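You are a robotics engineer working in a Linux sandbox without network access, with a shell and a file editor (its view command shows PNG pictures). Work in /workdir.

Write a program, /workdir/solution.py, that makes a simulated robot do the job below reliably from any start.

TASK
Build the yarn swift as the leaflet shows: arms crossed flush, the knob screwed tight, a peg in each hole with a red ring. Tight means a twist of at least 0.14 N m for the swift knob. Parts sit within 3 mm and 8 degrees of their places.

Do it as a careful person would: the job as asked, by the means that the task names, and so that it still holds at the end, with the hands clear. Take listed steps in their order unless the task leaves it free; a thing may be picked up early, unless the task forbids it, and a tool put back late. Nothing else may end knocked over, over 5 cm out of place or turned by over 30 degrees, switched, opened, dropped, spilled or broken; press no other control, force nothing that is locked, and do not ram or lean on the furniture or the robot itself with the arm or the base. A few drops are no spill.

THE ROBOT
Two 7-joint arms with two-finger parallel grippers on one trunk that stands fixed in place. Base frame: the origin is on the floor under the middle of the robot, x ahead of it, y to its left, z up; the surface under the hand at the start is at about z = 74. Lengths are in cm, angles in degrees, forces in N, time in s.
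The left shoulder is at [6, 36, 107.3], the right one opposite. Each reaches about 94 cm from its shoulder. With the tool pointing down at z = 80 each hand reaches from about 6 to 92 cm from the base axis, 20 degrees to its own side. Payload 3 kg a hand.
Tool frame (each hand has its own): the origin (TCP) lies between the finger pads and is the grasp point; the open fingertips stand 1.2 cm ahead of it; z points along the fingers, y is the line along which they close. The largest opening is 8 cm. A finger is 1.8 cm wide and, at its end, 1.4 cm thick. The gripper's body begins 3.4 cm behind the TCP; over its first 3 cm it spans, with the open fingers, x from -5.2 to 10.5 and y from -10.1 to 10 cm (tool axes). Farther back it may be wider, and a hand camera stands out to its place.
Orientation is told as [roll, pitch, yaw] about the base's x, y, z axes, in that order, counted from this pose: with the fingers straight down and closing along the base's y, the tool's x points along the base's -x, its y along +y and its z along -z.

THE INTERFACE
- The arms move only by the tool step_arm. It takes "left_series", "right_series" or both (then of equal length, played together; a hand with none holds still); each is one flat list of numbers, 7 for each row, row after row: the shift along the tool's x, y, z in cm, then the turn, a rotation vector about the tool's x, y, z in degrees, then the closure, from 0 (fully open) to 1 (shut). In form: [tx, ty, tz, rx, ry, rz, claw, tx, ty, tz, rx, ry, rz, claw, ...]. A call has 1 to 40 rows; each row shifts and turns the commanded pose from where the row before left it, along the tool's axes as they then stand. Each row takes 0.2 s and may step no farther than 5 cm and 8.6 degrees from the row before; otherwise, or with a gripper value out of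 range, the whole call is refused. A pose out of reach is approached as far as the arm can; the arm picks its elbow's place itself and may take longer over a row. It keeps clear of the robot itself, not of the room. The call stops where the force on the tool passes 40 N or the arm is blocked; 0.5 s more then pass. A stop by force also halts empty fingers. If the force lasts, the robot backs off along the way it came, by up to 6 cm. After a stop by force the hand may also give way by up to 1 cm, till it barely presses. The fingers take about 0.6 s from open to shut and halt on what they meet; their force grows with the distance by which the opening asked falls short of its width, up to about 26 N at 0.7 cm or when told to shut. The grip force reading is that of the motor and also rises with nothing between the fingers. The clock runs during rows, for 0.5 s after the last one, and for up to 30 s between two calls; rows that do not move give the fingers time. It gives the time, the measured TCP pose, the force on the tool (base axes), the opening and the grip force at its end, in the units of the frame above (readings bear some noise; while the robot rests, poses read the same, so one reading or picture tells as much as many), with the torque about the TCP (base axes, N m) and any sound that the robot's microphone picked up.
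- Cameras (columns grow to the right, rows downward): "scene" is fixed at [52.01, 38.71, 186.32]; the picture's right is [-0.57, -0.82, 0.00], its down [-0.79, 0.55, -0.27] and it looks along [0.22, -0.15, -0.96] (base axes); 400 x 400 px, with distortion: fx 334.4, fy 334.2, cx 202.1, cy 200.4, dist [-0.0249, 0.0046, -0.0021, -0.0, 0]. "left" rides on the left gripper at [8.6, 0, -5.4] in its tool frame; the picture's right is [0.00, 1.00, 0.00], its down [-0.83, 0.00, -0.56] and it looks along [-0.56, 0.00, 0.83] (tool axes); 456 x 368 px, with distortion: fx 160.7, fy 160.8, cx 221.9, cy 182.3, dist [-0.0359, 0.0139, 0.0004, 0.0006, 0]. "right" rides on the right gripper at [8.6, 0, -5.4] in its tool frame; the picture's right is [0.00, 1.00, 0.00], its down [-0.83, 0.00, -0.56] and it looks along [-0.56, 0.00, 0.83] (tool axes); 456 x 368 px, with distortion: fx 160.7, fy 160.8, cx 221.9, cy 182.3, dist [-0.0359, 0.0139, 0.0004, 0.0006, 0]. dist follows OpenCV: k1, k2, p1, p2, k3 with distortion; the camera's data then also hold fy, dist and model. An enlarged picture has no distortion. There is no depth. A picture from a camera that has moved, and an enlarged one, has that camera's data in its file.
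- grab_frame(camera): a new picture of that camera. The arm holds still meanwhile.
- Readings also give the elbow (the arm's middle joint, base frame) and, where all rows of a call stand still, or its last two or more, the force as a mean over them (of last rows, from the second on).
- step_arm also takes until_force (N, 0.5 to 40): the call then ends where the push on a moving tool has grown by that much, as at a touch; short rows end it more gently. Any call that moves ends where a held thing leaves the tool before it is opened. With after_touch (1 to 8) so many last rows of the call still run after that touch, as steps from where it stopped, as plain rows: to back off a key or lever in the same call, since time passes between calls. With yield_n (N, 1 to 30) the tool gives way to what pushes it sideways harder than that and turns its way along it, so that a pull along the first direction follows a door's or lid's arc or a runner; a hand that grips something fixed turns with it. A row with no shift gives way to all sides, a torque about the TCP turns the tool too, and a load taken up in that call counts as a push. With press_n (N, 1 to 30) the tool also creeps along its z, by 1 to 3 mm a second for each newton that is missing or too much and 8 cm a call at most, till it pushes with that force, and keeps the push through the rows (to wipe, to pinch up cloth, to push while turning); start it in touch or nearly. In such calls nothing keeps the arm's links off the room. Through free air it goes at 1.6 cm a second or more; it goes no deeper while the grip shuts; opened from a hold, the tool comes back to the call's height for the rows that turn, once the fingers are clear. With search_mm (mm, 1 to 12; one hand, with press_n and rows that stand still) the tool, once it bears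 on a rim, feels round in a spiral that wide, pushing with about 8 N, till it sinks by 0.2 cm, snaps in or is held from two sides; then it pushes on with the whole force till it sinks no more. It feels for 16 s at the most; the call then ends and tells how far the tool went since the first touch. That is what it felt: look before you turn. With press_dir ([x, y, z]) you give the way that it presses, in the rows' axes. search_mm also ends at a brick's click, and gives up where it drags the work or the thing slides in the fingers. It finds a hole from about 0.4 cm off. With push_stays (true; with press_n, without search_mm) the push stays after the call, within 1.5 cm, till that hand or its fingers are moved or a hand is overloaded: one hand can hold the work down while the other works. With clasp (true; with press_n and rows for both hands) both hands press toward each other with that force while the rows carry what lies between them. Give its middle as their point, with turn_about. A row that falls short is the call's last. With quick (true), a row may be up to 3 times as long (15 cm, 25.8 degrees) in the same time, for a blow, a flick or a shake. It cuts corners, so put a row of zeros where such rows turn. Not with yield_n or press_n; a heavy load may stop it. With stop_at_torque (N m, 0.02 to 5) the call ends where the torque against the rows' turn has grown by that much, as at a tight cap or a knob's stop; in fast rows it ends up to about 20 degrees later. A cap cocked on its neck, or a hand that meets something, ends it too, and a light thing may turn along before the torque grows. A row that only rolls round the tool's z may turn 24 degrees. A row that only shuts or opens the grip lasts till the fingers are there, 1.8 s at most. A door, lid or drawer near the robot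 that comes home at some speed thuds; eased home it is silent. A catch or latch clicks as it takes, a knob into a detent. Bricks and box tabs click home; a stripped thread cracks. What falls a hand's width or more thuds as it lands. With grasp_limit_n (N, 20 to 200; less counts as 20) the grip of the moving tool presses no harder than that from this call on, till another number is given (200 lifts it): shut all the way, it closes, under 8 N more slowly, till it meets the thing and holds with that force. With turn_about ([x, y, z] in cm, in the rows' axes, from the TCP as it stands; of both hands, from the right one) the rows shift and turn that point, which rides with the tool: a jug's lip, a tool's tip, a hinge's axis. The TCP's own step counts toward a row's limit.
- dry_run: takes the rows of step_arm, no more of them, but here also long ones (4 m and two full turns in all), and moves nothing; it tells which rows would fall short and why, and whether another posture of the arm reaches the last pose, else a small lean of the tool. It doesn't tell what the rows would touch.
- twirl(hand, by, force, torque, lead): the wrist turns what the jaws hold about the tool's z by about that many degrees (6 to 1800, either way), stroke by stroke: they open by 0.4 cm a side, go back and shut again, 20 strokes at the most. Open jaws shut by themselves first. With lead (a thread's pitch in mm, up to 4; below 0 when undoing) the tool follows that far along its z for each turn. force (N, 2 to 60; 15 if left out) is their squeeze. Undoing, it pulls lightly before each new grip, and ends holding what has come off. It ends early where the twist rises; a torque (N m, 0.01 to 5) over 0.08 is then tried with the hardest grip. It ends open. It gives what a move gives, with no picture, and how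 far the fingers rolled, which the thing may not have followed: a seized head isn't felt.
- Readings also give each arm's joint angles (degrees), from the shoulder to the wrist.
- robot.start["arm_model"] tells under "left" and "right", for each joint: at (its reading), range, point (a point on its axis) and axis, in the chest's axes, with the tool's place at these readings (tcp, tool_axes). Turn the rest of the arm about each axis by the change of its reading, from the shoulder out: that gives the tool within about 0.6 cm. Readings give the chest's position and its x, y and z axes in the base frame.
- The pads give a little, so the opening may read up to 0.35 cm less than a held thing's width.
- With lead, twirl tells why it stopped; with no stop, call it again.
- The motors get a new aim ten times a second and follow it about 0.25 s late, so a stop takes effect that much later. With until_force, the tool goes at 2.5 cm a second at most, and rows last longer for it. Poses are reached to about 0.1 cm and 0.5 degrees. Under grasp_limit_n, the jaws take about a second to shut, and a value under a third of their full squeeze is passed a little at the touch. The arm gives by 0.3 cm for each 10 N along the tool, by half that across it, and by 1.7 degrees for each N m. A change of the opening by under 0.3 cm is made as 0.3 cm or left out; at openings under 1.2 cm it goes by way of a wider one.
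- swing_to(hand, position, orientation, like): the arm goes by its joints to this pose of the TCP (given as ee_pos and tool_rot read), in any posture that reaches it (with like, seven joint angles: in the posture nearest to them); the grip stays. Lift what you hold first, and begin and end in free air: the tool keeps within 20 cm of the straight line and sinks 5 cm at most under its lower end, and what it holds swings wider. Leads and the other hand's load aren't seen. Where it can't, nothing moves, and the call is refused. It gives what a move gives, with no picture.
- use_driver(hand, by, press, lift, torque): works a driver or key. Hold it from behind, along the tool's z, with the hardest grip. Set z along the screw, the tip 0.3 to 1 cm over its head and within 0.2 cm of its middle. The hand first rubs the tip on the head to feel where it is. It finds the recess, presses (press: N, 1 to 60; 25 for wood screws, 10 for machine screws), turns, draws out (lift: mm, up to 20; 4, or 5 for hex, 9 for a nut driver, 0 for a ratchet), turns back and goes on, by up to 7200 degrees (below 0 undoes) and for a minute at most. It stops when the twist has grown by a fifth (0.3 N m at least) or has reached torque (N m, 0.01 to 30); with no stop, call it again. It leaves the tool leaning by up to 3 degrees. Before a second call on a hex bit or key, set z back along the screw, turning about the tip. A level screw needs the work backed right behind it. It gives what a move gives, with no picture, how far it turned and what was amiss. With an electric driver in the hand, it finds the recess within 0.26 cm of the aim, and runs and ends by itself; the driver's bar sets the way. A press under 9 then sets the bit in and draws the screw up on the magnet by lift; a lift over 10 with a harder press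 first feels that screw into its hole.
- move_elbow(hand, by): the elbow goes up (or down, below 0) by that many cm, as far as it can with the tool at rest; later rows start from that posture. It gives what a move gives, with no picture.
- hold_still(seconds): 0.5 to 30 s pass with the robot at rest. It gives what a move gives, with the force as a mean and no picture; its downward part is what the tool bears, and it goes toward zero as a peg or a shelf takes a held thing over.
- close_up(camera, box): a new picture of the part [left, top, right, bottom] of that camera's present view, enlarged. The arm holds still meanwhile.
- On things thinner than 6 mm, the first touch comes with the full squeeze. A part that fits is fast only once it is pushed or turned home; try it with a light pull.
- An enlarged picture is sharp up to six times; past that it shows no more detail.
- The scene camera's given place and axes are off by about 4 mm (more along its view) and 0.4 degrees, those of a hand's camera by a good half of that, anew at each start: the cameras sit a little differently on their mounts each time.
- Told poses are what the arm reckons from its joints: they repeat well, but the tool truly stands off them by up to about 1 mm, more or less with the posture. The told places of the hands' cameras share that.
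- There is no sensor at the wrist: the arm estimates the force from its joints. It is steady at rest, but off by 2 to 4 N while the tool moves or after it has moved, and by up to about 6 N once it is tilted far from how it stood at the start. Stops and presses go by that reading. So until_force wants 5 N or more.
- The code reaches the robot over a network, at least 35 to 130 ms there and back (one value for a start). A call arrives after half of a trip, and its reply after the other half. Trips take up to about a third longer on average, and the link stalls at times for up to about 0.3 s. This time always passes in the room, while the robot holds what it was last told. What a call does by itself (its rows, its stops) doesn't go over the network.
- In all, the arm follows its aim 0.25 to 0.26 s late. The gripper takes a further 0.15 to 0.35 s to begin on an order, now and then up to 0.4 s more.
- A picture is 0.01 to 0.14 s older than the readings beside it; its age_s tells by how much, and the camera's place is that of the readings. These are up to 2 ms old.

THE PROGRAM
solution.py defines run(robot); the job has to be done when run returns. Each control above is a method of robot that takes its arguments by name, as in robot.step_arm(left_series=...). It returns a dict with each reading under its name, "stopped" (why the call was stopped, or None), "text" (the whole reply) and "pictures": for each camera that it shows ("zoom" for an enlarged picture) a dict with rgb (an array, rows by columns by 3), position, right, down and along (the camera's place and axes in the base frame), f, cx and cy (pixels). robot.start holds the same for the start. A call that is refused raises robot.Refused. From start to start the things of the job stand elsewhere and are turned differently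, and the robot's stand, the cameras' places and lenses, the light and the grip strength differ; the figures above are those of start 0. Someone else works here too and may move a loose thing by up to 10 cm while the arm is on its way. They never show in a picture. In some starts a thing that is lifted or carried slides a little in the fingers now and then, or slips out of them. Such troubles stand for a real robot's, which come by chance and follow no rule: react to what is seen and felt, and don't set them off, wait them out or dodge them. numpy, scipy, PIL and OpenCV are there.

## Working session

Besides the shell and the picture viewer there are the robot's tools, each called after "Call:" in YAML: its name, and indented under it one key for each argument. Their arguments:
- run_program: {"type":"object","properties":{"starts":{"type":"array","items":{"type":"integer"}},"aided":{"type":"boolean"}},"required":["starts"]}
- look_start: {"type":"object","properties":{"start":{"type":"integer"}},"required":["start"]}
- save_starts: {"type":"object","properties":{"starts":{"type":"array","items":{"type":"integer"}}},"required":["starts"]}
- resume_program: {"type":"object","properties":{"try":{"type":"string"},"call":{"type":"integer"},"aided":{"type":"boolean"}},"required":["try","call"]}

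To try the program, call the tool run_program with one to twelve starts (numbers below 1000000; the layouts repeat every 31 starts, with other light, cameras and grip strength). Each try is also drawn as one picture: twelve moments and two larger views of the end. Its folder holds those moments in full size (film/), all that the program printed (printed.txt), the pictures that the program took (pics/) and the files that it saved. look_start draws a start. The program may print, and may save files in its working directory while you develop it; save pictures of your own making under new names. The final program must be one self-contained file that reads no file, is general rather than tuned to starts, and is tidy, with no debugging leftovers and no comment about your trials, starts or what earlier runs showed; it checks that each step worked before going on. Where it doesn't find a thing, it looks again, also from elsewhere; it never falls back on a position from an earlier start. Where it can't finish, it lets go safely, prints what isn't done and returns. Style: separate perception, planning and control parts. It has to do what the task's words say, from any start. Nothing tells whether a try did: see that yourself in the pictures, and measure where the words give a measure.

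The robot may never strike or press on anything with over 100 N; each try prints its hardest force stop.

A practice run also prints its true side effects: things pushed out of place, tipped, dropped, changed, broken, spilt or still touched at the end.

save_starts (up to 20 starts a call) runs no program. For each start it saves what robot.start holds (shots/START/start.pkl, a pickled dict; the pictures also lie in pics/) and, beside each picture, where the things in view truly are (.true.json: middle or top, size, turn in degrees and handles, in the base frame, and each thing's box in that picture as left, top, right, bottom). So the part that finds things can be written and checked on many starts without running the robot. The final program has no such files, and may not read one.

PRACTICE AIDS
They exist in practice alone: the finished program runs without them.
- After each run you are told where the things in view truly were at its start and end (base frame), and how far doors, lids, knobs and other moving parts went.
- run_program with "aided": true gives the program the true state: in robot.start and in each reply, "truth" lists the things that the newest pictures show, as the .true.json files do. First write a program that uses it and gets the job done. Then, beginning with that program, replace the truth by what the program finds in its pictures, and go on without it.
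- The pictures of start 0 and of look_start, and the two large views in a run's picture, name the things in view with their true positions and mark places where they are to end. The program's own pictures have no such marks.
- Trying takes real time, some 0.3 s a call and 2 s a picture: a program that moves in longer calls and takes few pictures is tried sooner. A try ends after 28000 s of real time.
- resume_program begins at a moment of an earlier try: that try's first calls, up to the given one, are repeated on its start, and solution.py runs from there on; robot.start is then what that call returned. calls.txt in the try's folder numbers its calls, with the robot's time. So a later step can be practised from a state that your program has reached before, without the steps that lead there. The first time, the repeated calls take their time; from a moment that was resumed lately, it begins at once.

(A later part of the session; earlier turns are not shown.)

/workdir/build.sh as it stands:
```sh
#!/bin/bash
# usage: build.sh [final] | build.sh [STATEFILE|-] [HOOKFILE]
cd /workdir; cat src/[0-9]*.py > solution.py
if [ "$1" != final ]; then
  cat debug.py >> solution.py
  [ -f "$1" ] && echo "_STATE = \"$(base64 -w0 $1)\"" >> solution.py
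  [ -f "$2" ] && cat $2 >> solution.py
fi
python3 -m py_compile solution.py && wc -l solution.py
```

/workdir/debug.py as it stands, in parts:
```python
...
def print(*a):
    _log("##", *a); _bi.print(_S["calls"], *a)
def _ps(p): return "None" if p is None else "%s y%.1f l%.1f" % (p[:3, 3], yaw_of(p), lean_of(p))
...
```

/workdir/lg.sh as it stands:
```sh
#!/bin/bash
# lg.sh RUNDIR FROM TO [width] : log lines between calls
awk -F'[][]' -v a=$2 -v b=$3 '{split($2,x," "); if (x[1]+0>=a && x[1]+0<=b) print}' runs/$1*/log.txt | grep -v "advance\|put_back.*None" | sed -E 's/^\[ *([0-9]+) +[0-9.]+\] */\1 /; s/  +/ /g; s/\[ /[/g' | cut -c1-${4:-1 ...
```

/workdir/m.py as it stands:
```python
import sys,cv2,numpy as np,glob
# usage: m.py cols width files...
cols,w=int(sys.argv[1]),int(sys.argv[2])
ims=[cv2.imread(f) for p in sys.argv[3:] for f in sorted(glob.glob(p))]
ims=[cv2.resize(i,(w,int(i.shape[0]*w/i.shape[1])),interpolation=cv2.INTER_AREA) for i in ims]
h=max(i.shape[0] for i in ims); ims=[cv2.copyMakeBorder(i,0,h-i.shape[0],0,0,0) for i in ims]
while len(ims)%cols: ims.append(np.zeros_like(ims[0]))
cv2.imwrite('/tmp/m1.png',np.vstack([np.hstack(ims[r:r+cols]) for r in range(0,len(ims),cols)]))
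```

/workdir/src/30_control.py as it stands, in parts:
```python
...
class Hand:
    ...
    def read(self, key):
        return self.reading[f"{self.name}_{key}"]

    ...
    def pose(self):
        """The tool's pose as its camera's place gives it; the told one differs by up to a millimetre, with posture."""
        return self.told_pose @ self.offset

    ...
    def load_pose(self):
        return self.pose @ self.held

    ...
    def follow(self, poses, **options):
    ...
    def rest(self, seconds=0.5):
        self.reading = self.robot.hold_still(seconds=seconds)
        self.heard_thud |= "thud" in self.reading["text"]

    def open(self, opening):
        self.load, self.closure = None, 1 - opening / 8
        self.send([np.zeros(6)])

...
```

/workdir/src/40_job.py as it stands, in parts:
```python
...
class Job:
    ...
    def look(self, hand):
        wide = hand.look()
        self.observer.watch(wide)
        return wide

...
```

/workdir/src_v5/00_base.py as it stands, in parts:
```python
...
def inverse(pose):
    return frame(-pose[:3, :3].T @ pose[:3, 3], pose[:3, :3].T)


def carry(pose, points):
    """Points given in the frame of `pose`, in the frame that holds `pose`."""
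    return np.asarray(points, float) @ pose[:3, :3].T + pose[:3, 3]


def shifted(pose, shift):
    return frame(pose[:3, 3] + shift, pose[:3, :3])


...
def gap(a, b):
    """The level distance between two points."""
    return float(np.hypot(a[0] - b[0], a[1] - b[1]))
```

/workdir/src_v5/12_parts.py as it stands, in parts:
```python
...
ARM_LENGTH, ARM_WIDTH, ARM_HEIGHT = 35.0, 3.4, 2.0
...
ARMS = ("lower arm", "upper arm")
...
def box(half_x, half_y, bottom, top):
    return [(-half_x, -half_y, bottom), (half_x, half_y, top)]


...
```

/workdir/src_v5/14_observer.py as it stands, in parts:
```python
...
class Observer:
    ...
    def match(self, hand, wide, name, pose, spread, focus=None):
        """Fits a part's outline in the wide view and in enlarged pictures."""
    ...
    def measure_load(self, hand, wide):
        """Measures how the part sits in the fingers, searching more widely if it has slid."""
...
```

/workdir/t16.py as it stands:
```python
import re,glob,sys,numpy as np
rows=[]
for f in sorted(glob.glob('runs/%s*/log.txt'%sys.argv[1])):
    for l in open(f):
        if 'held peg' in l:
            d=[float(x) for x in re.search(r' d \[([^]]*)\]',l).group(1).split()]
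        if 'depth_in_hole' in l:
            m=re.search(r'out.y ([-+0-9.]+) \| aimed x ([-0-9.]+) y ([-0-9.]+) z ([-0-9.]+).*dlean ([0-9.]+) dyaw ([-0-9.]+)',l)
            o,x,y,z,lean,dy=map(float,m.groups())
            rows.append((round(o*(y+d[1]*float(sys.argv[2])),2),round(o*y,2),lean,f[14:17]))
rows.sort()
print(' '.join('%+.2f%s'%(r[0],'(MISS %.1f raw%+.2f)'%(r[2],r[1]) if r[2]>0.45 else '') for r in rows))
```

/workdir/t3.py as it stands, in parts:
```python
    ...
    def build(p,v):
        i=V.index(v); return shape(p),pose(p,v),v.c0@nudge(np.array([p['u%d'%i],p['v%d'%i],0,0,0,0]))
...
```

Call:
run_program:
  starts: [203,204,205,206,207,208,209,210,211,212,213,214]

```text
start 203: the program ran to its end; ended at 675 s after 665 calls; force stops 0; side effects: none; picture: runs/061_start203/film.png
truly, at the start (base frame, cm): swift foot middle [74.5, 3.5, 78.2], turned -175.0 degrees; bearing ring middle [62.9, 16.7, 74.5], turned 116.0 degrees; lower swift arm middle [73.5, 30.7, 75.0], turned -9.0 degrees; upper swift arm middle [78.2, 46.5, 75.0], turned -170.0 degrees; skein peg middle [76.0, -16.0, 79.9], turned -90.0 degrees; skein peg middle [76.0, -21.0, 79.9], turned -90.0 degrees; skein peg middle [76.0, -26.0, 79.9], turned -90.0 degrees; skein peg middle [76.0, -31.0, 79.9], turned -90.0 degrees; swift knob middle [67.3, -13.9, 75.3], turned -19.0 degrees
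truly, at the end (base frame, cm): swift foot middle [63.3, 0.6, 78.2], turned 116.0 degrees; lower swift arm middle [63.3, 0.6, 80.0], turned 168.0 degrees; upper swift arm middle [63.3, 0.6, 80.0], turned 79.0 degrees; skein peg middle [61.0, -11.2, 84.9], turned -146.0 degrees; skein peg middle [51.6, 3.0, 84.9], turned -26.0 degrees; skein peg middle [65.7, 12.3, 84.9], turned -151.0 degrees; skein peg middle [75.1, -1.8, 84.9], turned -17.0 degrees; swift knob middle [63.3, 0.6, 82.5], turned 71.0 degrees
665 The swift is built.

start 204: the program ran to its end; ended at 675 s after 651 calls; force stops 0; side effects: none; picture: runs/061_start204/film.png
truly, at the start (base frame, cm): swift foot middle [75.8, 34.2, 78.2], turned -97.0 degrees; bearing ring middle [80.0, 11.1, 74.5], turned -115.0 degrees; lower swift arm middle [73.5, 49.1, 75.0], turned -3.0 degrees; upper swift arm middle [85.4, 62.2, 75.0], turned -178.0 degrees; skein peg middle [76.0, -1.0, 79.9], turned -90.0 degrees; skein peg middle [76.0, -6.0, 79.9], turned -90.0 degrees; skein peg middle [76.0, -11.0, 79.9], turned -90.0 degrees; skein peg middle [76.0, -16.0, 79.9], turned -90.0 degrees; swift knob middle [71.9, 6.4, 75.3], turned 168.0 degrees
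truly, at the end (base frame, cm): swift foot middle [59.8, 9.8, 78.2], turned 161.0 degrees; lower swift arm middle [59.8, 9.8, 80.0], turned -173.0 degrees; upper swift arm middle [59.8, 9.8, 80.0], turned 97.0 degrees; skein peg middle [71.7, 11.1, 84.9], turned -147.0 degrees; skein peg middle [47.8, 8.4, 84.9], turned -44.0 degrees; skein peg middle [61.2, -2.1, 84.9], turned -131.0 degrees; skein peg middle [58.3, 21.7, 84.9], turned -105.0 degrees; swift knob middle [59.8, 9.8, 82.5], turned 103.0 degrees
97 setback: moved: knob
651 The swift is built.

start 205: the program ran to its end; ended at 1339 s after 1046 calls; force stops 0; side effects: none; picture: runs/061_start205/film.png
truly, at the start (base frame, cm): swift foot middle [64.4, 16.3, 78.2], turned -3.0 degrees; bearing ring middle [58.6, 1.1, 74.5], turned 157.0 degrees; lower swift arm middle [75.1, 34.2, 75.0], turned -17.0 degrees; upper swift arm middle [72.9, 52.8, 75.0], turned -9.0 degrees; skein peg middle [76.0, -11.0, 79.9], turned -90.0 degrees; skein peg middle [76.0, -16.0, 79.9], turned -90.0 degrees; skein peg middle [76.0, -21.0, 79.9], turned -90.0 degrees; skein peg middle [76.0, -26.0, 79.9], turned -90.0 degrees; swift knob middle [68.2, -13.7, 75.3], turned -22.0 degrees
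truly, at the end (base frame, cm): swift foot middle [61.2, 12.8, 78.2], turned -71.0 degrees; lower swift arm middle [61.1, 12.8, 80.0], turned -101.0 degrees; upper swift arm middle [61.1, 12.8, 80.0], turned -11.0 degrees; skein peg middle [49.3, 15.1, 84.9], turned -56.0 degrees; skein peg middle [76.0, -16.0, 79.9], turned -90.0 degrees; skein peg middle [75.8, 25.0, 74.8], turned 82.0 degrees; skein peg middle [76.0, -26.0, 79.9], turned -90.0 degrees; swift knob middle [61.2, 12.8, 82.5], turned 140.0 degrees
508 setback: the peg 2 slipped out of the fingers
602 setback: moved: peg 2
640 setback: no hand can take the peg 2
731 setback: no hand can take the peg 2
811 setback: moved: peg 2
849 setback: no hand can take the peg 2
927 setback: moved: peg 2
965 setback: no hand can take the peg 2
1044 setback: moved: peg 2
1046 Not done: peg 1 isn't in a red hole; peg 2 isn't in a red hole; peg 3 isn't in a red hole

start 206: the program ran to its end; ended at 713 s after 672 calls; force stops 0; side effects: none; picture: runs/061_start206/film.png
truly, at the start (base frame, cm): swift foot middle [78.5, 8.1, 78.2], turned -2.0 degrees; bearing ring middle [66.7, -34.0, 74.5], turned -55.0 degrees; lower swift arm middle [73.7, 26.8, 75.0], turned 7.0 degrees; upper swift arm middle [77.0, 48.4, 75.0], turned -14.0 degrees; skein peg middle [76.0, -21.0, 79.9], turned -90.0 degrees; skein peg middle [76.0, -26.0, 79.9], turned -90.0 degrees; skein peg middle [76.0, -31.0, 79.9], turned -90.0 degrees; skein peg middle [76.0, -36.0, 79.9], turned -90.0 degrees; swift knob middle [64.5, -1.8, 75.3], turned 121.0 degrees
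truly, at the end (base frame, cm): swift foot middle [60.4, 8.9, 78.2], turned -80.0 degrees; lower swift arm middle [60.4, 8.9, 80.0], turned -100.0 degrees; upper swift arm middle [60.4, 8.9, 80.0], turned -11.0 degrees; skein peg middle [48.6, 11.2, 84.9], turned -55.0 degrees; skein peg middle [72.2, 6.6, 84.9], turned -56.0 degrees; skein peg middle [62.5, 20.8, 84.9], turned -104.0 degrees; skein peg middle [58.3, -2.9, 84.9], turned -49.0 degrees; swift knob middle [60.4, 8.9, 82.5], turned -52.0 degrees
672 The swift is built.

start 207: the program ran to its end; ended at 2171 s after 1559 calls; force stops 5, the hardest at 41 N; side effects: swift peg2 on the floor; picture: runs/061_start207/film.png
truly, at the start (base frame, cm): swift foot middle [73.6, 18.6, 78.2], turned 38.0 degrees; bearing ring middle [82.7, -3.5, 74.5], turned 115.0 degrees; lower swift arm middle [78.9, 37.1, 75.0], turned 1.0 degrees; upper swift arm middle [83.4, 50.2, 75.0], turned 12.0 degrees; skein peg middle [76.0, -11.0, 79.9], turned -90.0 degrees; skein peg middle [76.0, -16.0, 79.9], turned -90.0 degrees; skein peg middle [76.0, -21.0, 79.9], turned -90.0 degrees; skein peg middle [76.0, -26.0, 79.9], turned -90.0 degrees; swift knob middle [69.1, -32.8, 75.3], turned 125.0 degrees
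truly, at the end (base frame, cm): swift foot middle [61.4, 8.9, 78.2], turned -71.0 degrees; lower swift arm middle [61.4, 8.9, 80.0], turned 144.0 degrees; upper swift arm middle [61.4, 9.0, 80.0], turned -126.0 degrees; skein peg middle [63.5, -12.7, 74.8], turned 112.0 degrees; skein peg middle [76.0, -16.0, 79.9], turned -90.0 degrees; skein peg middle [15.8, 81.4, 0.8], turned -140.0 degrees; skein peg middle [76.0, -26.1, 79.9], turned -90.0 degrees; swift knob middle [61.4, 8.9, 82.5], turned -130.0 degrees
512 setback: the peg 2 isn't where it was last seen
778 not found: peg 4
786 setback: no hand can take the peg 2
819 setback: the right hand didn't get to its place (stopped in row 3 (right hand): the force on the tool passed its limit at 40 N (the readings are from after the stop); the commanded pose is now the measured one)
854 setback: the right hand didn't get to its place (None)
855 setback: the right hand didn't get to its place (None)
889 setback: the right hand didn't get to its place (stopped in row 3 (right hand): the force on the tool passed its limit at 40 N (the readings are from after the stop); the commanded pose is now the measured one)
924 setback: the right hand didn't get to its place (stopped in row 3 (right hand): the force on the tool passed its limit at 41 N (the readings are from after the stop); the commanded pose is now the measured one)
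1102 setback: the right hand didn't get to its place (None)
1132 setback: the right hand didn't get to its place (stopped in row 3 (right hand): the force on the tool passed its limit at 40 N (the readings are from after the stop); the commanded pose is now the measured one)
1259 setback: the right hand didn't get to its place (stopped in row 3 (right hand): the force on the tool passed its limit at 40 N (the readings are from after the stop); the commanded pose is now the measured one)
1295 setback: the right hand didn't get to its place (None)
1296 setback: the right hand didn't get to its place (None)
1521 not found: peg 4
1559 Not done: peg 1 isn't in a red hole; peg 2 isn't in a red hole; peg 3 isn't in a red hole; peg 4 isn't in a red hole

start 208: the program ran to its end; ended at 949 s after 787 calls; force stops 0; side effects: none; picture: runs/061_start208/film.png
truly, at the start (base frame, cm): swift foot middle [65.6, 1.2, 78.2], turned 172.0 degrees; bearing ring middle [90.3, -11.1, 74.5], turned 175.0 degrees; lower swift arm middle [74.8, 24.8, 75.0], turned 33.0 degrees; upper swift arm middle [81.9, 53.0, 75.0], turned 173.0 degrees; skein peg middle [76.0, -11.0, 79.9], turned -90.0 degrees; skein peg middle [76.0, -16.0, 79.9], turned -90.0 degrees; skein peg middle [76.0, -21.0, 79.9], turned -90.0 degrees; skein peg middle [76.0, -26.0, 79.9], turned -90.0 degrees; swift knob middle [79.7, -1.4, 75.3], turned 159.0 degrees
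truly, at the end (base frame, cm): swift foot middle [59.9, 4.1, 78.2], turned 100.0 degrees; lower swift arm middle [59.8, 4.0, 80.0], turned -171.0 degrees; upper swift arm middle [59.9, 4.0, 80.0], turned 99.0 degrees; skein peg middle [48.0, 2.1, 84.9], turned -37.0 degrees; skein peg middle [71.7, 5.9, 84.9], turned -7.0 degrees; skein peg middle [61.8, -7.8, 84.9], turned -127.0 degrees; skein peg middle [58.0, 15.9, 84.9], turned -102.0 degrees; swift knob middle [59.9, 4.1, 82.5], turned -83.0 degrees
296 setback: the upper arm slipped out of the fingers
787 The swift is built.

start 209: the program ran to its end; ended at 886 s after 830 calls; force stops 0; side effects: none; picture: runs/061_start209/film.png
truly, at the start (base frame, cm): swift foot middle [74.3, 12.0, 78.2], turned 145.0 degrees; bearing ring middle [74.6, -2.3, 74.5], turned -180.0 degrees; lower swift arm middle [83.5, 29.7, 75.0], turned 7.0 degrees; upper swift arm middle [80.7, 52.1, 75.0], turned -18.0 degrees; skein peg middle [81.0, -11.0, 79.9], turned -90.0 degrees; skein peg middle [81.0, -16.0, 79.9], turned -90.0 degrees; skein peg middle [81.0, -21.0, 79.9], turned -90.0 degrees; skein peg middle [81.0, -26.0, 79.9], turned -90.0 degrees; swift knob middle [64.0, -13.8, 75.3], turned -45.0 degrees
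truly, at the end (base frame, cm): swift foot middle [64.4, 3.2, 78.2], turned 68.0 degrees; lower swift arm middle [64.4, 3.2, 80.0], turned -100.0 degrees; upper swift arm middle [64.3, 3.2, 80.0], turned -11.0 degrees; skein peg middle [76.1, 0.9, 84.9], turned -26.0 degrees; skein peg middle [62.2, -8.6, 84.9], turned -151.0 degrees; skein peg middle [52.6, 5.4, 84.9], turned -33.0 degrees; skein peg middle [66.5, 14.9, 84.9], turned -145.0 degrees; swift knob middle [64.4, 3.2, 82.5], turned 12.0 degrees
67 setback: moved: foot
638 setback: the peg 2 can't be made out in the fingers
734 setback: the peg 2 isn't where it was last seen
830 The swift is built.

start 210: the program ran to its end; ended at 821 s after 753 calls; force stops 0; side effects: none; picture: runs/061_start210/film.png
truly, at the start (base frame, cm): swift foot middle [84.1, 12.6, 78.2], turned -158.0 degrees; bearing ring middle [65.2, -7.8, 74.5], turned -89.0 degrees; lower swift arm middle [77.5, 33.9, 75.0], turned -13.0 degrees; upper swift arm middle [82.4, 53.8, 75.0], turned -8.0 degrees; skein peg middle [81.0, -11.0, 79.9], turned -90.0 degrees; skein peg middle [81.0, -16.0, 79.9], turned -90.0 degrees; skein peg middle [81.0, -21.0, 79.9], turned -90.0 degrees; skein peg middle [81.0, -26.0, 79.9], turned -90.0 degrees; swift knob middle [77.8, -4.4, 75.3], turned 134.0 degrees
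truly, at the end (base frame, cm): swift foot middle [64.4, 4.0, 78.2], turned 94.0 degrees; lower swift arm middle [64.4, 4.1, 80.0], turned 180.0 degrees; upper swift arm middle [64.4, 4.1, 80.0], turned -90.0 degrees; skein peg middle [76.4, 4.0, 84.9], turned 0.0 degrees; skein peg middle [64.4, -8.0, 84.9], turned -135.0 degrees; skein peg middle [52.4, 4.1, 84.9], turned -15.0 degrees; skein peg middle [64.4, 16.1, 84.9], turned -51.0 degrees; swift knob middle [64.4, 4.0, 82.5], turned 117.0 degrees
99 setback: moved: knob
753 The swift is built.

start 211: the program ran to its end; ended at 702 s after 633 calls; force stops 0; side effects: none; picture: runs/061_start211/film.png
truly, at the start (base frame, cm): swift foot middle [82.8, 32.6, 78.2], turned -38.0 degrees; bearing ring middle [89.3, 16.9, 74.5], turned -115.0 degrees; lower swift arm middle [76.0, 49.4, 75.0], turned 174.0 degrees; upper swift arm middle [78.3, 69.7, 75.0], turned -159.0 degrees; skein peg middle [76.0, -1.0, 79.9], turned -90.0 degrees; skein peg middle [76.0, -6.0, 79.9], turned -90.0 degrees; skein peg middle [76.0, -11.0, 79.9], turned -90.0 degrees; skein peg middle [76.0, -16.0, 79.9], turned -90.0 degrees; swift knob middle [66.5, -14.9, 75.3], turned 158.0 degrees
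truly, at the end (base frame, cm): swift foot middle [59.9, 10.1, 78.2], turned -115.0 degrees; lower swift arm middle [59.9, 10.1, 80.0], turned 83.0 degrees; upper swift arm middle [59.8, 10.1, 80.0], turned 173.0 degrees; skein peg middle [61.2, 22.1, 84.9], turned -69.0 degrees; skein peg middle [58.5, -1.8, 84.9], turned -142.0 degrees; skein peg middle [47.9, 11.7, 84.9], turned -53.0 degrees; skein peg middle [71.8, 8.6, 84.9], turned -22.0 degrees; swift knob middle [59.9, 10.1, 82.5], turned -100.0 degrees
633 The swift is built.

start 212: the program ran to its end; ended at 710 s after 645 calls; force stops 0; side effects: none; picture: runs/061_start212/film.png
truly, at the start (base frame, cm): swift foot middle [73.2, 7.3, 78.2], turned 28.0 degrees; bearing ring middle [83.6, -25.9, 74.5], turned 139.0 degrees; lower swift arm middle [81.4, 30.0, 75.0], turned 175.0 degrees; upper swift arm middle [81.1, 49.6, 75.0], turned -175.0 degrees; skein peg middle [76.0, -11.0, 79.9], turned -90.0 degrees; skein peg middle [76.0, -16.0, 79.9], turned -90.0 degrees; skein peg middle [76.0, -21.0, 79.9], turned -90.0 degrees; skein peg middle [76.0, -26.0, 79.9], turned -90.0 degrees; swift knob middle [62.2, -10.0, 75.3], turned -70.0 degrees
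truly, at the end (base frame, cm): swift foot middle [61.1, 3.5, 78.2], turned -16.0 degrees; lower swift arm middle [61.1, 3.5, 80.0], turned 66.0 degrees; upper swift arm middle [61.1, 3.5, 80.0], turned 155.0 degrees; skein peg middle [72.1, -1.5, 84.9], turned -41.0 degrees; skein peg middle [50.2, 8.5, 84.9], turned -77.0 degrees; skein peg middle [66.1, 14.4, 84.9], turned -129.0 degrees; skein peg middle [56.1, -7.4, 84.9], turned -166.0 degrees; swift knob middle [61.1, 3.5, 82.5], turned 64.0 degrees
62 setback: the views of the rack don't agree
106 setback: moved: foot
645 The swift is built.

start 213: the program ran to its end; ended at 2054 s after 1464 calls; force stops 0; side effects: swift peg1 on the floor; picture: runs/061_start213/film.png
truly, at the start (base frame, cm): swift foot middle [78.8, 11.5, 78.2], turned -49.0 degrees; bearing ring middle [63.6, -12.4, 74.5], turned 91.0 degrees; lower swift arm middle [72.1, 39.8, 75.0], turned 28.0 degrees; upper swift arm middle [81.2, 57.5, 75.0], turned 9.0 degrees; skein peg middle [76.0, -6.0, 79.9], turned -90.0 degrees; skein peg middle [76.0, -11.0, 79.9], turned -90.0 degrees; skein peg middle [76.0, -16.0, 79.9], turned -90.0 degrees; skein peg middle [76.0, -21.0, 79.9], turned -90.0 degrees; swift knob middle [60.1, 0.2, 75.3], turned -148.0 degrees
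truly, at the end (base frame, cm): swift foot middle [61.5, 12.1, 78.2], turned -114.0 degrees; lower swift arm middle [61.5, 12.1, 80.0], turned -81.0 degrees; upper swift arm middle [61.5, 12.1, 80.0], turned 9.0 degrees; skein peg middle [49.6, 10.1, 84.9], turned -122.0 degrees; skein peg middle [51.4, 18.4, 0.8], turned 177.0 degrees; skein peg middle [59.6, 24.0, 84.9], turned -126.0 degrees; skein peg middle [63.3, 0.2, 84.9], turned -130.0 degrees; swift knob middle [61.5, 12.1, 82.5], turned -44.0 degrees
100 setback: moved: knob
562 setback: the peg 4 isn't where it was last seen
816 not found: peg 4
957 setback: no hand can get at the peg 4
1082 setback: the peg 3 isn't where it was last seen
1149 setback: the peg 4 isn't at hand
1173 setback: no hand can get at the peg 4
1201 setback: the peg 4 isn't at hand
1225 setback: no hand can get at the peg 4
1248 setback: the peg 4 isn't at hand
1271 setback: no hand can get at the peg 4
1294 setback: the peg 4 isn't at hand
1317 setback: no hand can get at the peg 4
1346 setback: the peg 4 isn't at hand
1369 setback: no hand can get at the peg 4
1393 setback: the peg 4 isn't at hand
1416 setback: no hand can get at the peg 4
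1439 setback: the peg 4 isn't at hand
1462 setback: no hand can get at the peg 4
1464 Not done: peg 4 isn't in a red hole

start 214: the program ran to its end; ended at 656 s after 588 calls; force stops 0; side effects: none; picture: runs/061_start214/film.png
truly, at the start (base frame, cm): swift foot middle [71.4, 21.0, 78.2], turned -89.0 degrees; bearing ring middle [86.0, 20.3, 74.5], turned -23.0 degrees; lower swift arm middle [78.3, 41.6, 75.0], turned 14.0 degrees; upper swift arm middle [78.4, 57.7, 75.0], turned 5.0 degrees; skein peg middle [76.0, -6.0, 79.9], turned -90.0 degrees; skein peg middle [76.0, -11.0, 79.9], turned -90.0 degrees; skein peg middle [76.0, -16.0, 79.9], turned -90.0 degrees; skein peg middle [76.0, -21.0, 79.9], turned -90.0 degrees; swift knob middle [75.1, -31.4, 75.3], turned 37.0 degrees
truly, at the end (base frame, cm): swift foot middle [58.9, 7.0, 78.2], turned -166.0 degrees; lower swift arm middle [58.9, 7.1, 80.0], turned -108.0 degrees; upper swift arm middle [58.9, 7.1, 80.0], turned -19.0 degrees; skein peg middle [70.3, 3.1, 84.9], turned -40.0 degrees; skein peg middle [47.5, 11.0, 84.9], turned -63.0 degrees; skein peg middle [55.2, -4.4, 84.9], turned -154.0 degrees; skein peg middle [62.6, 18.5, 84.9], turned -123.0 degrees; swift knob middle [58.9, 7.0, 82.5], turned 149.0 degrees
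588 The swift is built.
```

```bash
cd /workdir; python3 t16.py 06 0; ./lg.sh 061_start207 455 515 170; echo; ./lg.sh 061_start213 505 565 170
```

```text
-0.07 -0.07(MISS 1.7 raw-0.07) -0.06(MISS 1.2 raw-0.06) -0.05 -0.05 -0.05 -0.05 -0.05(MISS 1.7 raw-0.05) -0.04 -0.03 -0.03 -0.03 -0.02 -0.02 -0.02 -0.02 -0.02 -0.01 -0.01 -0.01 -0.01 +0.00 +0.01 +0.01 +0.02 +0.02 +0.02 +0.02 +0.02 +0.02 +0.02 +0.03 +0.03 +0.03 +0.03 +0.03 +0.03 +0.04 +0.04 +0.04 +0.04 +0.04 +0.04 +0.04 +0.04(MISS 2.0 raw+0.04) +0.05 +0.06 +0.06 +0.06 +0.06 +0.06 +0.07
458 f051 r upper arm sup 0.96 n684 [61.46 4.05 78.95] y-94.1 l0.4 d [-0.01 0.02 -0.01] [-0.06 -0. 0.06]
458 -> depth_in_hole right r12.0 out.y -1.0 | aimed x -0.05 y 0.03 z -0.55 | seen x -0.01 y 0.02 | dlean 0.1 dyaw 0.1 0.54
465 f052 r peg 4 sup 0.99 n412 [60.63 -7.91 79.5 ] y-3.8 l0.4 d [0.08 0.02 0.04] [-0. -0.43 -0. ]
465 -> leave_peg gap 0.02 seen -0.02 tilt 1
465 handle peg 2
465 reach_for peg 2
471 f053 r peg 2 sup 0.86 n493 [75.99 -21.03 74.46] y0.0 l0.0 d [0.12 -0.03 -0.04] [0. 0. 0.]
480 f054 r peg 2 sup 0.95 n386 [76.04 -21. 74.42] y0.0 l0.0 d [0.05 0.04 -0.04] [0. 0. 0.]
482 -> reach_for right open 3.4 cost 2.7 tool [76.02, -20.97, 82.7] [0.2, 0.1, 49.4]
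483 -> close width 1.27
484 plant right:peg 2
491 f055 r held peg 2 sup 0.93 n346 [62.21 16.03 84.01] y-4.0 l0.2 d [-0.03 0.02 0.07] [-0.12 -0.1 0. ]
492 f056 r upper arm sup 0.96 n888 [61.39 4.05 78.99] y-94.3 l0.4 d [-0.01 -0.04 0.03] [-0.1 -0.06 -0.13]
498 f057 r held peg 2 sup 0.90 n348 [62.26 16.07 81.75] y-4.5 l0.3 d [-0.04 0.01 0.08] [0.05 -0.07 0. ]
499 f058 r upper arm sup 0.96 n761 [61.38 4.08 79.01] y-94.3 l0.5 d [-0.02 -0.01 0.02] [0.08 -0.02 -0.01]
505 f059 r upper arm sup 0.96 n676 [61.39 4.04 78.99] y-94.4 l0.5 d [0.03 0.01 -0.02] [-0.02 0.01 -0.09]
505 -> depth_in_hole right r12.0 out.y +1.0 | aimed x -0.03 y -0.07 z -0.47 | seen x -0.00 y -0.04 | dlean 0.0 dyaw -0.1 0.45
508 SOUND heard: thud
512 f060 r peg 2 sup 0.42 n410 [62.33 15.92 80.47] y-4.2 l0.8 d [0.05 -0.13 0.98] [-0.67 -0.46 -0. ]
512 ## setback: the peg 2 isn't where it was last seen
512 look_around

509 f048 r upper arm sup 0.93 n664 [61.39 11.95 78.91] y-10.2 l0.5 d [-0.01 0. -0.03] [-0.02 -0.02 -0.14]
509 -> depth_in_hole right r12.0 out.y +1.0 | aimed x -0.05 y -0.01 z -0.51 | seen x -0.02 y -0.02 | dlean 0.0 dyaw -0.1 0.47
516 f049 r peg 3 sup 0.87 n366 [49.59 14.07 79.33] y80.9 l0.1 d [0.03 -0.02 -0.08] [-0. -0.08 0. ]
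516 -> leave_peg gap -0.02 seen 0.07 tilt 0
516 handle peg 4
516 reach_for peg 4
517 -> square_up left
523 f050 r peg 4 sup 0.92 n456 [75.98 -5.93 74.41] y0.0 l0.0 d [-0.31 0.1 -0.09] [0. 0. 0.]
532 f051 r peg 4 sup 0.95 n353 [76.01 -5.92 74.43] y0.0 l0.0 d [0.03 0.01 0.01] [0. 0. 0.]
534 -> reach_for right open 3.4 cost 4.0 tool [76.04, -5.9, 82.78] [0.0, -11.9, 30.9]
535 -> close width 1.28
536 plant right:peg 4
542 f052 r held peg 4 sup 0.90 n342 [73.25 9.81 83.98] y79.5 l0.5 d [-0.01 0.04 0.02] [-0.24 -0.19 0. ]
543 f053 r upper arm sup 0.93 n866 [61.39 12.01 78.89] y-10.0 l0.4 d [-0.02 0.06 -0.06] [-0.13 0.1 0.12]
549 f054 r held peg 4 sup 0.91 n342 [73.2 9.89 81.48] y80.0 l0.1 d [-0.02 0.01 0.01] [0.06 0.26 0. ]
550 f055 r upper arm sup 0.93 n719 [61.4 12.05 78.88] y-10.0 l0.6 d [0.01 0.04 -0. ] [0.24 -0.01 -0.02]
555 f056 r upper arm sup 0.73 n706 [61.55 12.19 78.87] y-13.1 l0.5 d [0.12 0.16 -0.02] [-0.16 0.08 -3.08]
555 -> depth_in_hole right r12.0 out.y -1.0 | aimed x 0.03 y -0.07 z -0.47 | seen x -0.44 y 0.04 | dlean 0.2 dyaw -3.1 0.44
558 SOUND heard: thud, thud
562 f057 r peg 4 sup 0.16 n376 [73.35 9.81 79.29] y79.9 l2.7 d [-0.13 -0.15 -0.1 ] [2.64 -0.53 -0.01]
562 ## setback: the peg 4 isn't where it was last seen
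562 look_around
```

```bash
cd /workdir; sed -n 503,512p runs/061_start207/calls.txt | tr '\n' ';'; echo; awk '$1>=499 && $1<=512' runs/061_start207/joints.txt | cut -c1-70;  sed -n 550,562p runs/061_start213/calls.txt | tr '\n' ';'; echo; awk '$1>=548 && $1<=562' runs/061_start213/joints.txt | cut -c1-70; python3 m.py 1 1500 runs/061_start213/f055.jpg runs/061_start213/f056.jpg runs/061_start207/f059.jpg
```

```text
503 593.8 s hold_still;504 593.9 s grab_frame;505 594.1 s close_up;506 595.6 s step_arm;507 596.8 s step_arm;508 598.5 s hold_still;509 599.9 s step_arm;510 601.0 s hold_still;511 601.2 s grab_frame;512 601.3 s close_up;
500 right [62.44, 15.95, 89.64] [0.2, 0.4, -4.5] [38.0, 52.1, 7.2, 64.
501 right [62.45, 15.98, 89.31] [0.2, 0.3, -4.4] [38.1, 52.4, 7.1, 65.
502 right [62.43, 15.89, 88.6] [0.2, 0.3, -4.5] [38.0, 52.7, 7.1, 65.3
506 right [62.42, 15.9, 87.57] [0.2, 0.3, -4.4] [38.1, 53.5, 7.0, 65.4
507 right [62.42, 15.89, 87.57] [-0.1, 0.3, -4.1] [38.2, 53.7, 6.9, 65
509 right [62.44, 15.89, 93.54] [-0.1, 0.3, -4.1] [38.1, 49.6, 7.2, 63
550 676.0 s close_up;551 677.0 s step_arm;552 678.3 s step_arm;553 679.4 s hold_still;554 679.5 s grab_frame;555 679.7 s close_up;556 681.3 s step_arm;557 682.5 s step_arm;558 684.2 s hold_still;559 685.6 s step_arm;560 686.7 s hold_still;561 686.9 s grab_frame;562 687.0 s close_up;
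551 right [73.2, 9.88, 89.45] [0.3, -12.1, 79.9] [21.1, 60.9, 21.4, 54
552 right [73.34, 9.97, 88.67] [0.1, -12.0, 80.0] [21.4, 61.9, 21.2, 5
556 right [73.29, 10.05, 87.71] [0.3, -12.1, 79.9] [21.5, 62.7, 21.1, 
557 right [73.28, 10.04, 87.72] [0.3, -12.1, 79.9] [21.5, 62.7, 21.1, 
559 right [73.27, 10.09, 93.77] [0.3, -12.1, 79.9] [21.5, 58.6, 21.7, 
```

View /tmp/m1.png

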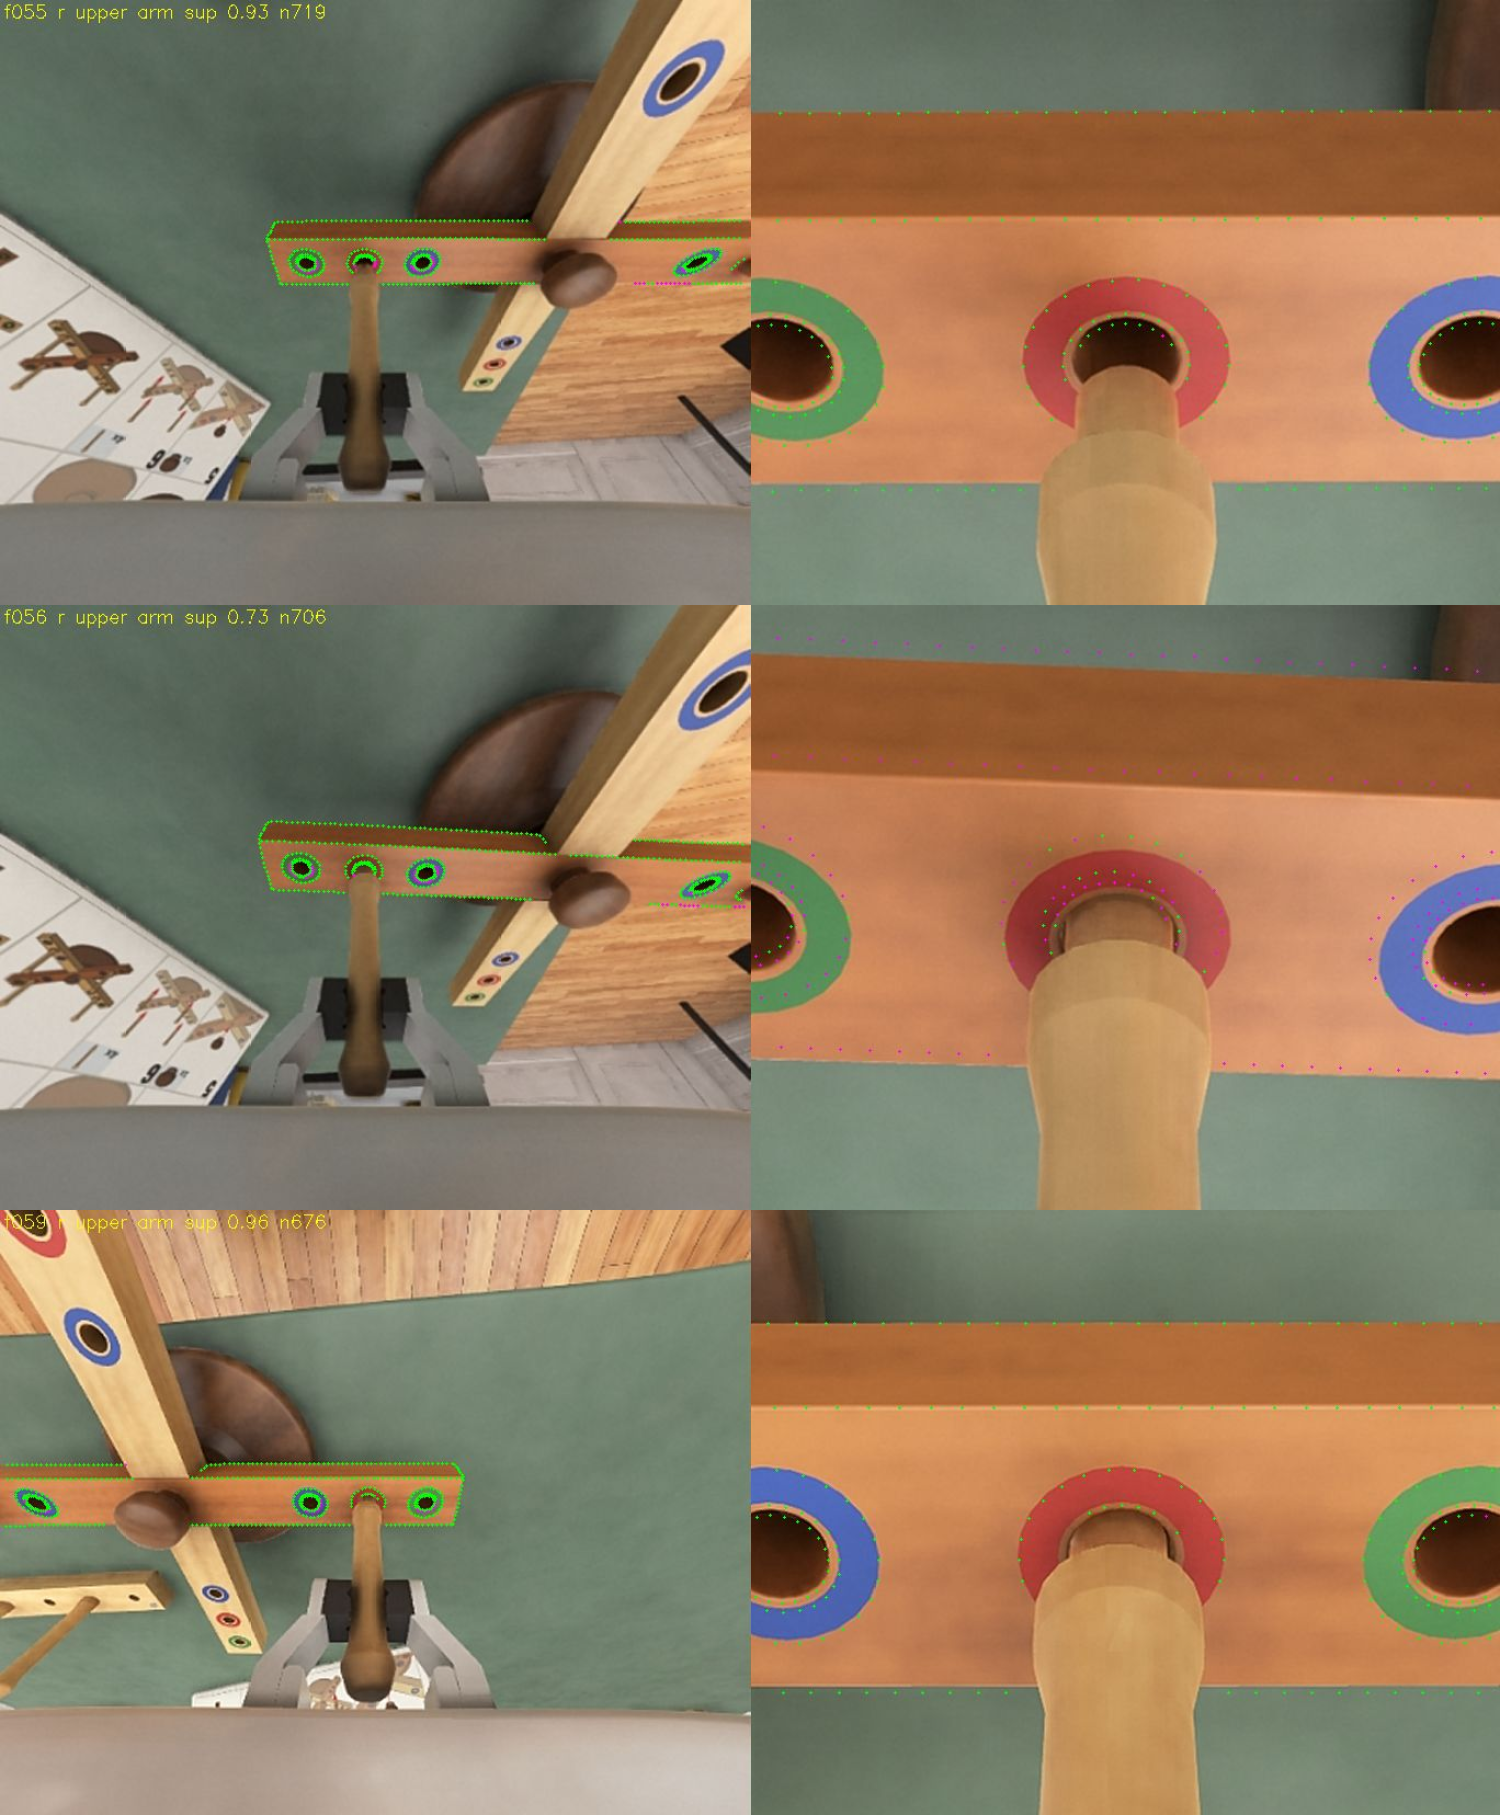

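```bash
cd /workdir; cat > h11.py <<'E'
def _tip(job, hand, tag):
    world = job.world
    hole = min((world.hole(a, w * 12) for a in ARMS for w in (-1, 1)), key=lambda h: gap(h.position, hand.pose[:3, 3]))
    focus = [np.add(box(1.7, 1.7, 0.5, ARM_HEIGHT), (hole.offset, 0, 0))]
    wide = hand.look()
    if hand.load:
        before = hand.held
        job.observer.measure_load(hand, wide)
        _bi.print(tag, "peg", _ps(hand.load_pose), "shift in fingers", (inverse(before) @ hand.held)[:3, 3], Rotation.from_matrix((inverse(before) @ hand.held)[:3, :3]).as_rotvec(degrees=True))
    m = job.observer.match(hand, wide, hole.arm, world.poses[hole.arm], (0.5, 0.5, 0.3, 2, 4, 5), focus)
    m = job.observer.match(hand, wide, hole.arm, m.pose, (0.3, 0.3, 0.3, 1, 2, 1), focus)
    top = carry(m.pose, (hole.offset, 0, ARM_HEIGHT))
    _bi.print(tag, "arm", _ps(m.pose), "sup %.2f" % m.support, "hole top", top, "force", hand.read("contact_force"), hand.read("wrist_torque"), "tip in arm", carry(inverse(m.pose), hand.load_pose[:3, 3]) - (hole.offset, 0, 0.5) if hand.load else "")
def _HOOK(job):
    hand = [h for h in job.hands.values() if h.load][0]
    _tip(job, hand, "before")
    hand.open(2.6); hand.rest(1.0)
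    _bi.print("thud", hand.heard_thud)
    _tip(job, hand, "after")
    return True
E
./build.sh runs/061_start207/state484.z h11.py
```

```text
2666 solution.py
```

Call:
resume_program:
  try: "runs/061_start207"
  call: 506
  aided: true

```text
start 207: the program ran to its end; ended at 604 s after 15 calls; force stops 0; side effects: swift peg0 on the floor; swift peg2 is still touched; picture: runs/062_start207/film.png
truly, at the start (base frame, cm): swift foot middle [73.6, 18.6, 78.2], turned 38.0 degrees; bearing ring middle [82.7, -3.5, 74.5], turned 115.0 degrees; lower swift arm middle [78.9, 37.1, 75.0], turned 1.0 degrees; upper swift arm middle [83.4, 50.2, 75.0], turned 12.0 degrees; skein peg middle [76.0, -11.0, 79.9], turned -90.0 degrees; skein peg middle [76.0, -16.0, 79.9], turned -90.0 degrees; skein peg middle [76.0, -21.0, 79.9], turned -90.0 degrees; skein peg middle [76.0, -26.0, 79.9], turned -90.0 degrees; swift knob middle [69.1, -32.8, 75.3], turned 125.0 degrees
truly, at the end (base frame, cm): swift foot middle [61.4, 3.9, 78.2], turned -63.0 degrees; lower swift arm middle [61.4, 3.9, 80.0], turned 174.0 degrees; upper swift arm middle [61.4, 3.9, 80.0], turned -96.0 degrees; skein peg middle [35.6, -11.2, 0.8], turned 83.0 degrees; skein peg middle [76.0, -16.0, 79.9], turned -90.0 degrees; skein peg middle [63.6, 15.0, 85.5], turned 159.0 degrees; skein peg middle [76.0, -26.0, 79.9], turned -90.0 degrees; swift knob middle [61.4, 3.9, 82.5], turned -122.0 degrees
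before peg [62.33 15.99 79.45] y-4.5 l0.2 shift in fingers [-0.05  0.03  0.13] [-0.05 -0.26  0.  ]
before arm [61.39  4.04 78.99] y-94.5 l0.6 sup 0.95 hole top [62.33 16.02 80.88] force [0.1, 1.5, 0.5] [-0.31, 0.15, 0.34] tip in arm [ 0.02 -0.    0.06]
thud True
after arm [61.37  3.94 79.06] y-96.2 l1.3 sup 0.86 hole top [62.66 15.91 80.79] force [-0.3, 0.3, 0.1] [-0.08, 0.12, 0.22] tip in arm
```

```bash
cd /workdir; cat > mk11.sh <<'E'
#!/bin/bash
# mk11.sh STATE 'code'
python3 - "$2" <<'P'
import sys
s=open('h11.py').read().split('def _HOOK')[0]
s+='''def _HOOK(job):
    hand = [h for h in job.hands.values() if h.load][0]
    def mv(x, y, z, **o):
        a = hand.pose; hand.follow([shifted(a, np.array([x, y, z]))], **o); hand.rest()
        _bi.print("moved", (hand.pose[:3, 3] - a[:3, 3]), "F", hand.read("contact_force"), hand.read("wrist_torque"))
    def rel(w=2.6):
        hand.open(w); hand.rest(1.0); _bi.print("opened", hand.width, "THUD" if hand.heard_thud else "quiet")
    %s
    return True
''' % sys.argv[1].replace('; ', '\n    ')
open('h12.py','w').write(s)
P
./build.sh $1 h12.py
E
chmod +x mk11.sh; ./mk11.sh runs/061_start207/state484.z 'mv(0, 0.12, 0); rel()'
```

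```text
2669 solution.py
```

Call:
resume_program:
  try: "runs/061_start207"
  call: 506
  aided: true

```text
start 207: the program ran to its end; ended at 602 s after 7 calls; force stops 0; side effects: none; picture: runs/063_start207/film.png
truly, at the start (base frame, cm): swift foot middle [73.6, 18.6, 78.2], turned 38.0 degrees; bearing ring middle [82.7, -3.5, 74.5], turned 115.0 degrees; lower swift arm middle [78.9, 37.1, 75.0], turned 1.0 degrees; upper swift arm middle [83.4, 50.2, 75.0], turned 12.0 degrees; skein peg middle [76.0, -11.0, 79.9], turned -90.0 degrees; skein peg middle [76.0, -16.0, 79.9], turned -90.0 degrees; skein peg middle [76.0, -21.0, 79.9], turned -90.0 degrees; skein peg middle [76.0, -26.0, 79.9], turned -90.0 degrees; swift knob middle [69.1, -32.8, 75.3], turned 125.0 degrees
truly, at the end (base frame, cm): swift foot middle [61.4, 4.0, 78.2], turned -63.0 degrees; lower swift arm middle [61.4, 4.0, 80.0], turned 176.0 degrees; upper swift arm middle [61.4, 4.0, 80.0], turned -94.0 degrees; skein peg middle [60.6, -7.9, 84.9], turned -139.0 degrees; skein peg middle [76.0, -16.0, 79.9], turned -90.0 degrees; skein peg middle [62.3, 16.0, 84.9], turned -139.0 degrees; skein peg middle [76.0, -26.0, 79.9], turned -90.0 degrees; swift knob middle [61.4, 4.0, 82.5], turned -122.0 degrees
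moved [ 0.01  0.08 -0.01] F [0.6, 1.4, 0.4] [-0.32, 0.23, 0.27]
opened 2.55 quiet
```

```bash
cd /workdir; ./mk11.sh runs/061_start207/state484.z 'mv(0, 0, -0.12); rel()'
```

```text
2669 solution.py
```

Call:
resume_program:
  try: "runs/061_start207"
  call: 506
  aided: true

```text
start 207: the program ran to its end; ended at 602 s after 7 calls; force stops 0; side effects: none; picture: runs/064_start207/film.png
truly, at the start (base frame, cm): swift foot middle [73.6, 18.6, 78.2], turned 38.0 degrees; bearing ring middle [82.7, -3.5, 74.5], turned 115.0 degrees; lower swift arm middle [78.9, 37.1, 75.0], turned 1.0 degrees; upper swift arm middle [83.4, 50.2, 75.0], turned 12.0 degrees; skein peg middle [76.0, -11.0, 79.9], turned -90.0 degrees; skein peg middle [76.0, -16.0, 79.9], turned -90.0 degrees; skein peg middle [76.0, -21.0, 79.9], turned -90.0 degrees; skein peg middle [76.0, -26.0, 79.9], turned -90.0 degrees; swift knob middle [69.1, -32.8, 75.3], turned 125.0 degrees
truly, at the end (base frame, cm): swift foot middle [61.5, 4.0, 78.2], turned -62.0 degrees; lower swift arm middle [61.4, 4.0, 80.0], turned 179.0 degrees; upper swift arm middle [61.4, 4.0, 80.0], turned -90.0 degrees; skein peg middle [63.7, -27.3, 77.9], turned 127.0 degrees; skein peg middle [76.0, -16.0, 79.9], turned -90.0 degrees; skein peg middle [61.1, 16.0, 84.9], turned -134.0 degrees; skein peg middle [76.0, -26.0, 79.9], turned -90.0 degrees; swift knob middle [61.5, 4.0, 82.5], turned -122.0 degrees
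moved [ 0.    0.   -0.14] F [0.7, 2.1, 0.3] [-0.32, 0.2, 0.28]
opened 2.55 quiet
```

```bash
cd /workdir; ./mk11.sh runs/061_start207/state484.z 'rel(1.6); _tip(job, hand, "after"); rel(2.6)'
```

```text
2670 solution.py
```

Call:
resume_program:
  try: "runs/061_start207"
  call: 506
  aided: true

```text
start 207: the program ran to its end; ended at 605 s after 11 calls; force stops 0; side effects: swift peg0 on the floor; swift peg2 on the floor; picture: runs/065_start207/film.png
truly, at the start (base frame, cm): swift foot middle [73.6, 18.6, 78.2], turned 38.0 degrees; bearing ring middle [82.7, -3.5, 74.5], turned 115.0 degrees; lower swift arm middle [78.9, 37.1, 75.0], turned 1.0 degrees; upper swift arm middle [83.4, 50.2, 75.0], turned 12.0 degrees; skein peg middle [76.0, -11.0, 79.9], turned -90.0 degrees; skein peg middle [76.0, -16.0, 79.9], turned -90.0 degrees; skein peg middle [76.0, -21.0, 79.9], turned -90.0 degrees; skein peg middle [76.0, -26.0, 79.9], turned -90.0 degrees; swift knob middle [69.1, -32.8, 75.3], turned 125.0 degrees
truly, at the end (base frame, cm): swift foot middle [61.5, 4.1, 78.2], turned -63.0 degrees; lower swift arm middle [61.5, 4.1, 80.0], turned -174.0 degrees; upper swift arm middle [61.5, 4.1, 80.0], turned -84.0 degrees; skein peg middle [76.0, -16.0, 79.9], turned -90.0 degrees; skein peg middle [40.0, 24.0, 0.8], turned -129.0 degrees; skein peg middle [76.0, -26.0, 79.9], turned -90.0 degrees; swift knob middle [61.5, 4.1, 82.5], turned -122.0 degrees
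opened 1.55 THUD
after arm [61.19  3.75 78.7 ] y-90.3 l4.3 sup 0.36 hole top [61.25 15.86 79.79] force [0.8, 1.6, 0.5] [-0.2, 0.22, 0.28] tip in arm 
opened 2.55 THUD
```

```bash
cd /workdir; sed -i 's/hand.open(w); hand.rest(1.0)/hand.open(w); hand.rest(4.0)/' mk11.sh; ./mk11.sh runs/061_start207/state484.z 'hand.probe(shifted(hand.pose, 2.2 * UP), step=0.23); hand.rest(5); _bi.print("thud", hand.heard_thud); _tip(job, hand, "out")'
```

```text
2671 solution.py
```

Call:
resume_program:
  try: "runs/061_start207"
  call: 506
  aided: true

```text
start 207: the program ran to its end; ended at 607 s after 11 calls; force stops 0; side effects: swift peg2 is still touched; picture: runs/066_start207/film.png
truly, at the start (base frame, cm): swift foot middle [73.6, 18.6, 78.2], turned 38.0 degrees; bearing ring middle [82.7, -3.5, 74.5], turned 115.0 degrees; lower swift arm middle [78.9, 37.1, 75.0], turned 1.0 degrees; upper swift arm middle [83.4, 50.2, 75.0], turned 12.0 degrees; skein peg middle [76.0, -11.0, 79.9], turned -90.0 degrees; skein peg middle [76.0, -16.0, 79.9], turned -90.0 degrees; skein peg middle [76.0, -21.0, 79.9], turned -90.0 degrees; skein peg middle [76.0, -26.0, 79.9], turned -90.0 degrees; swift knob middle [69.1, -32.8, 75.3], turned 125.0 degrees
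truly, at the end (base frame, cm): swift foot middle [61.4, 4.0, 78.2], turned -63.0 degrees; lower swift arm middle [61.4, 4.0, 80.0], turned 176.0 degrees; upper swift arm middle [61.4, 4.0, 80.0], turned -94.0 degrees; skein peg middle [60.6, -8.0, 84.9], turned -139.0 degrees; skein peg middle [76.0, -16.0, 79.9], turned -90.0 degrees; skein peg middle [62.3, 15.9, 87.0], turned -139.0 degrees; skein peg middle [76.0, -26.0, 79.9], turned -90.0 degrees; swift knob middle [61.4, 4.0, 82.5], turned -122.0 degrees
thud False
out peg [62.26 15.99 81.66] y-4.5 l0.3 shift in fingers [-0.07  0.03  0.15] [-0.05 -0.11  0.  ]
out arm [61.37  4.05 78.99] y-94.4 l0.5 sup 0.96 hole top [62.29 16.02 80.97] force [0.6, -0.5, 0.8] [0.07, 0.13, -0.02] tip in arm [ 0.03 -0.02  2.19]
```

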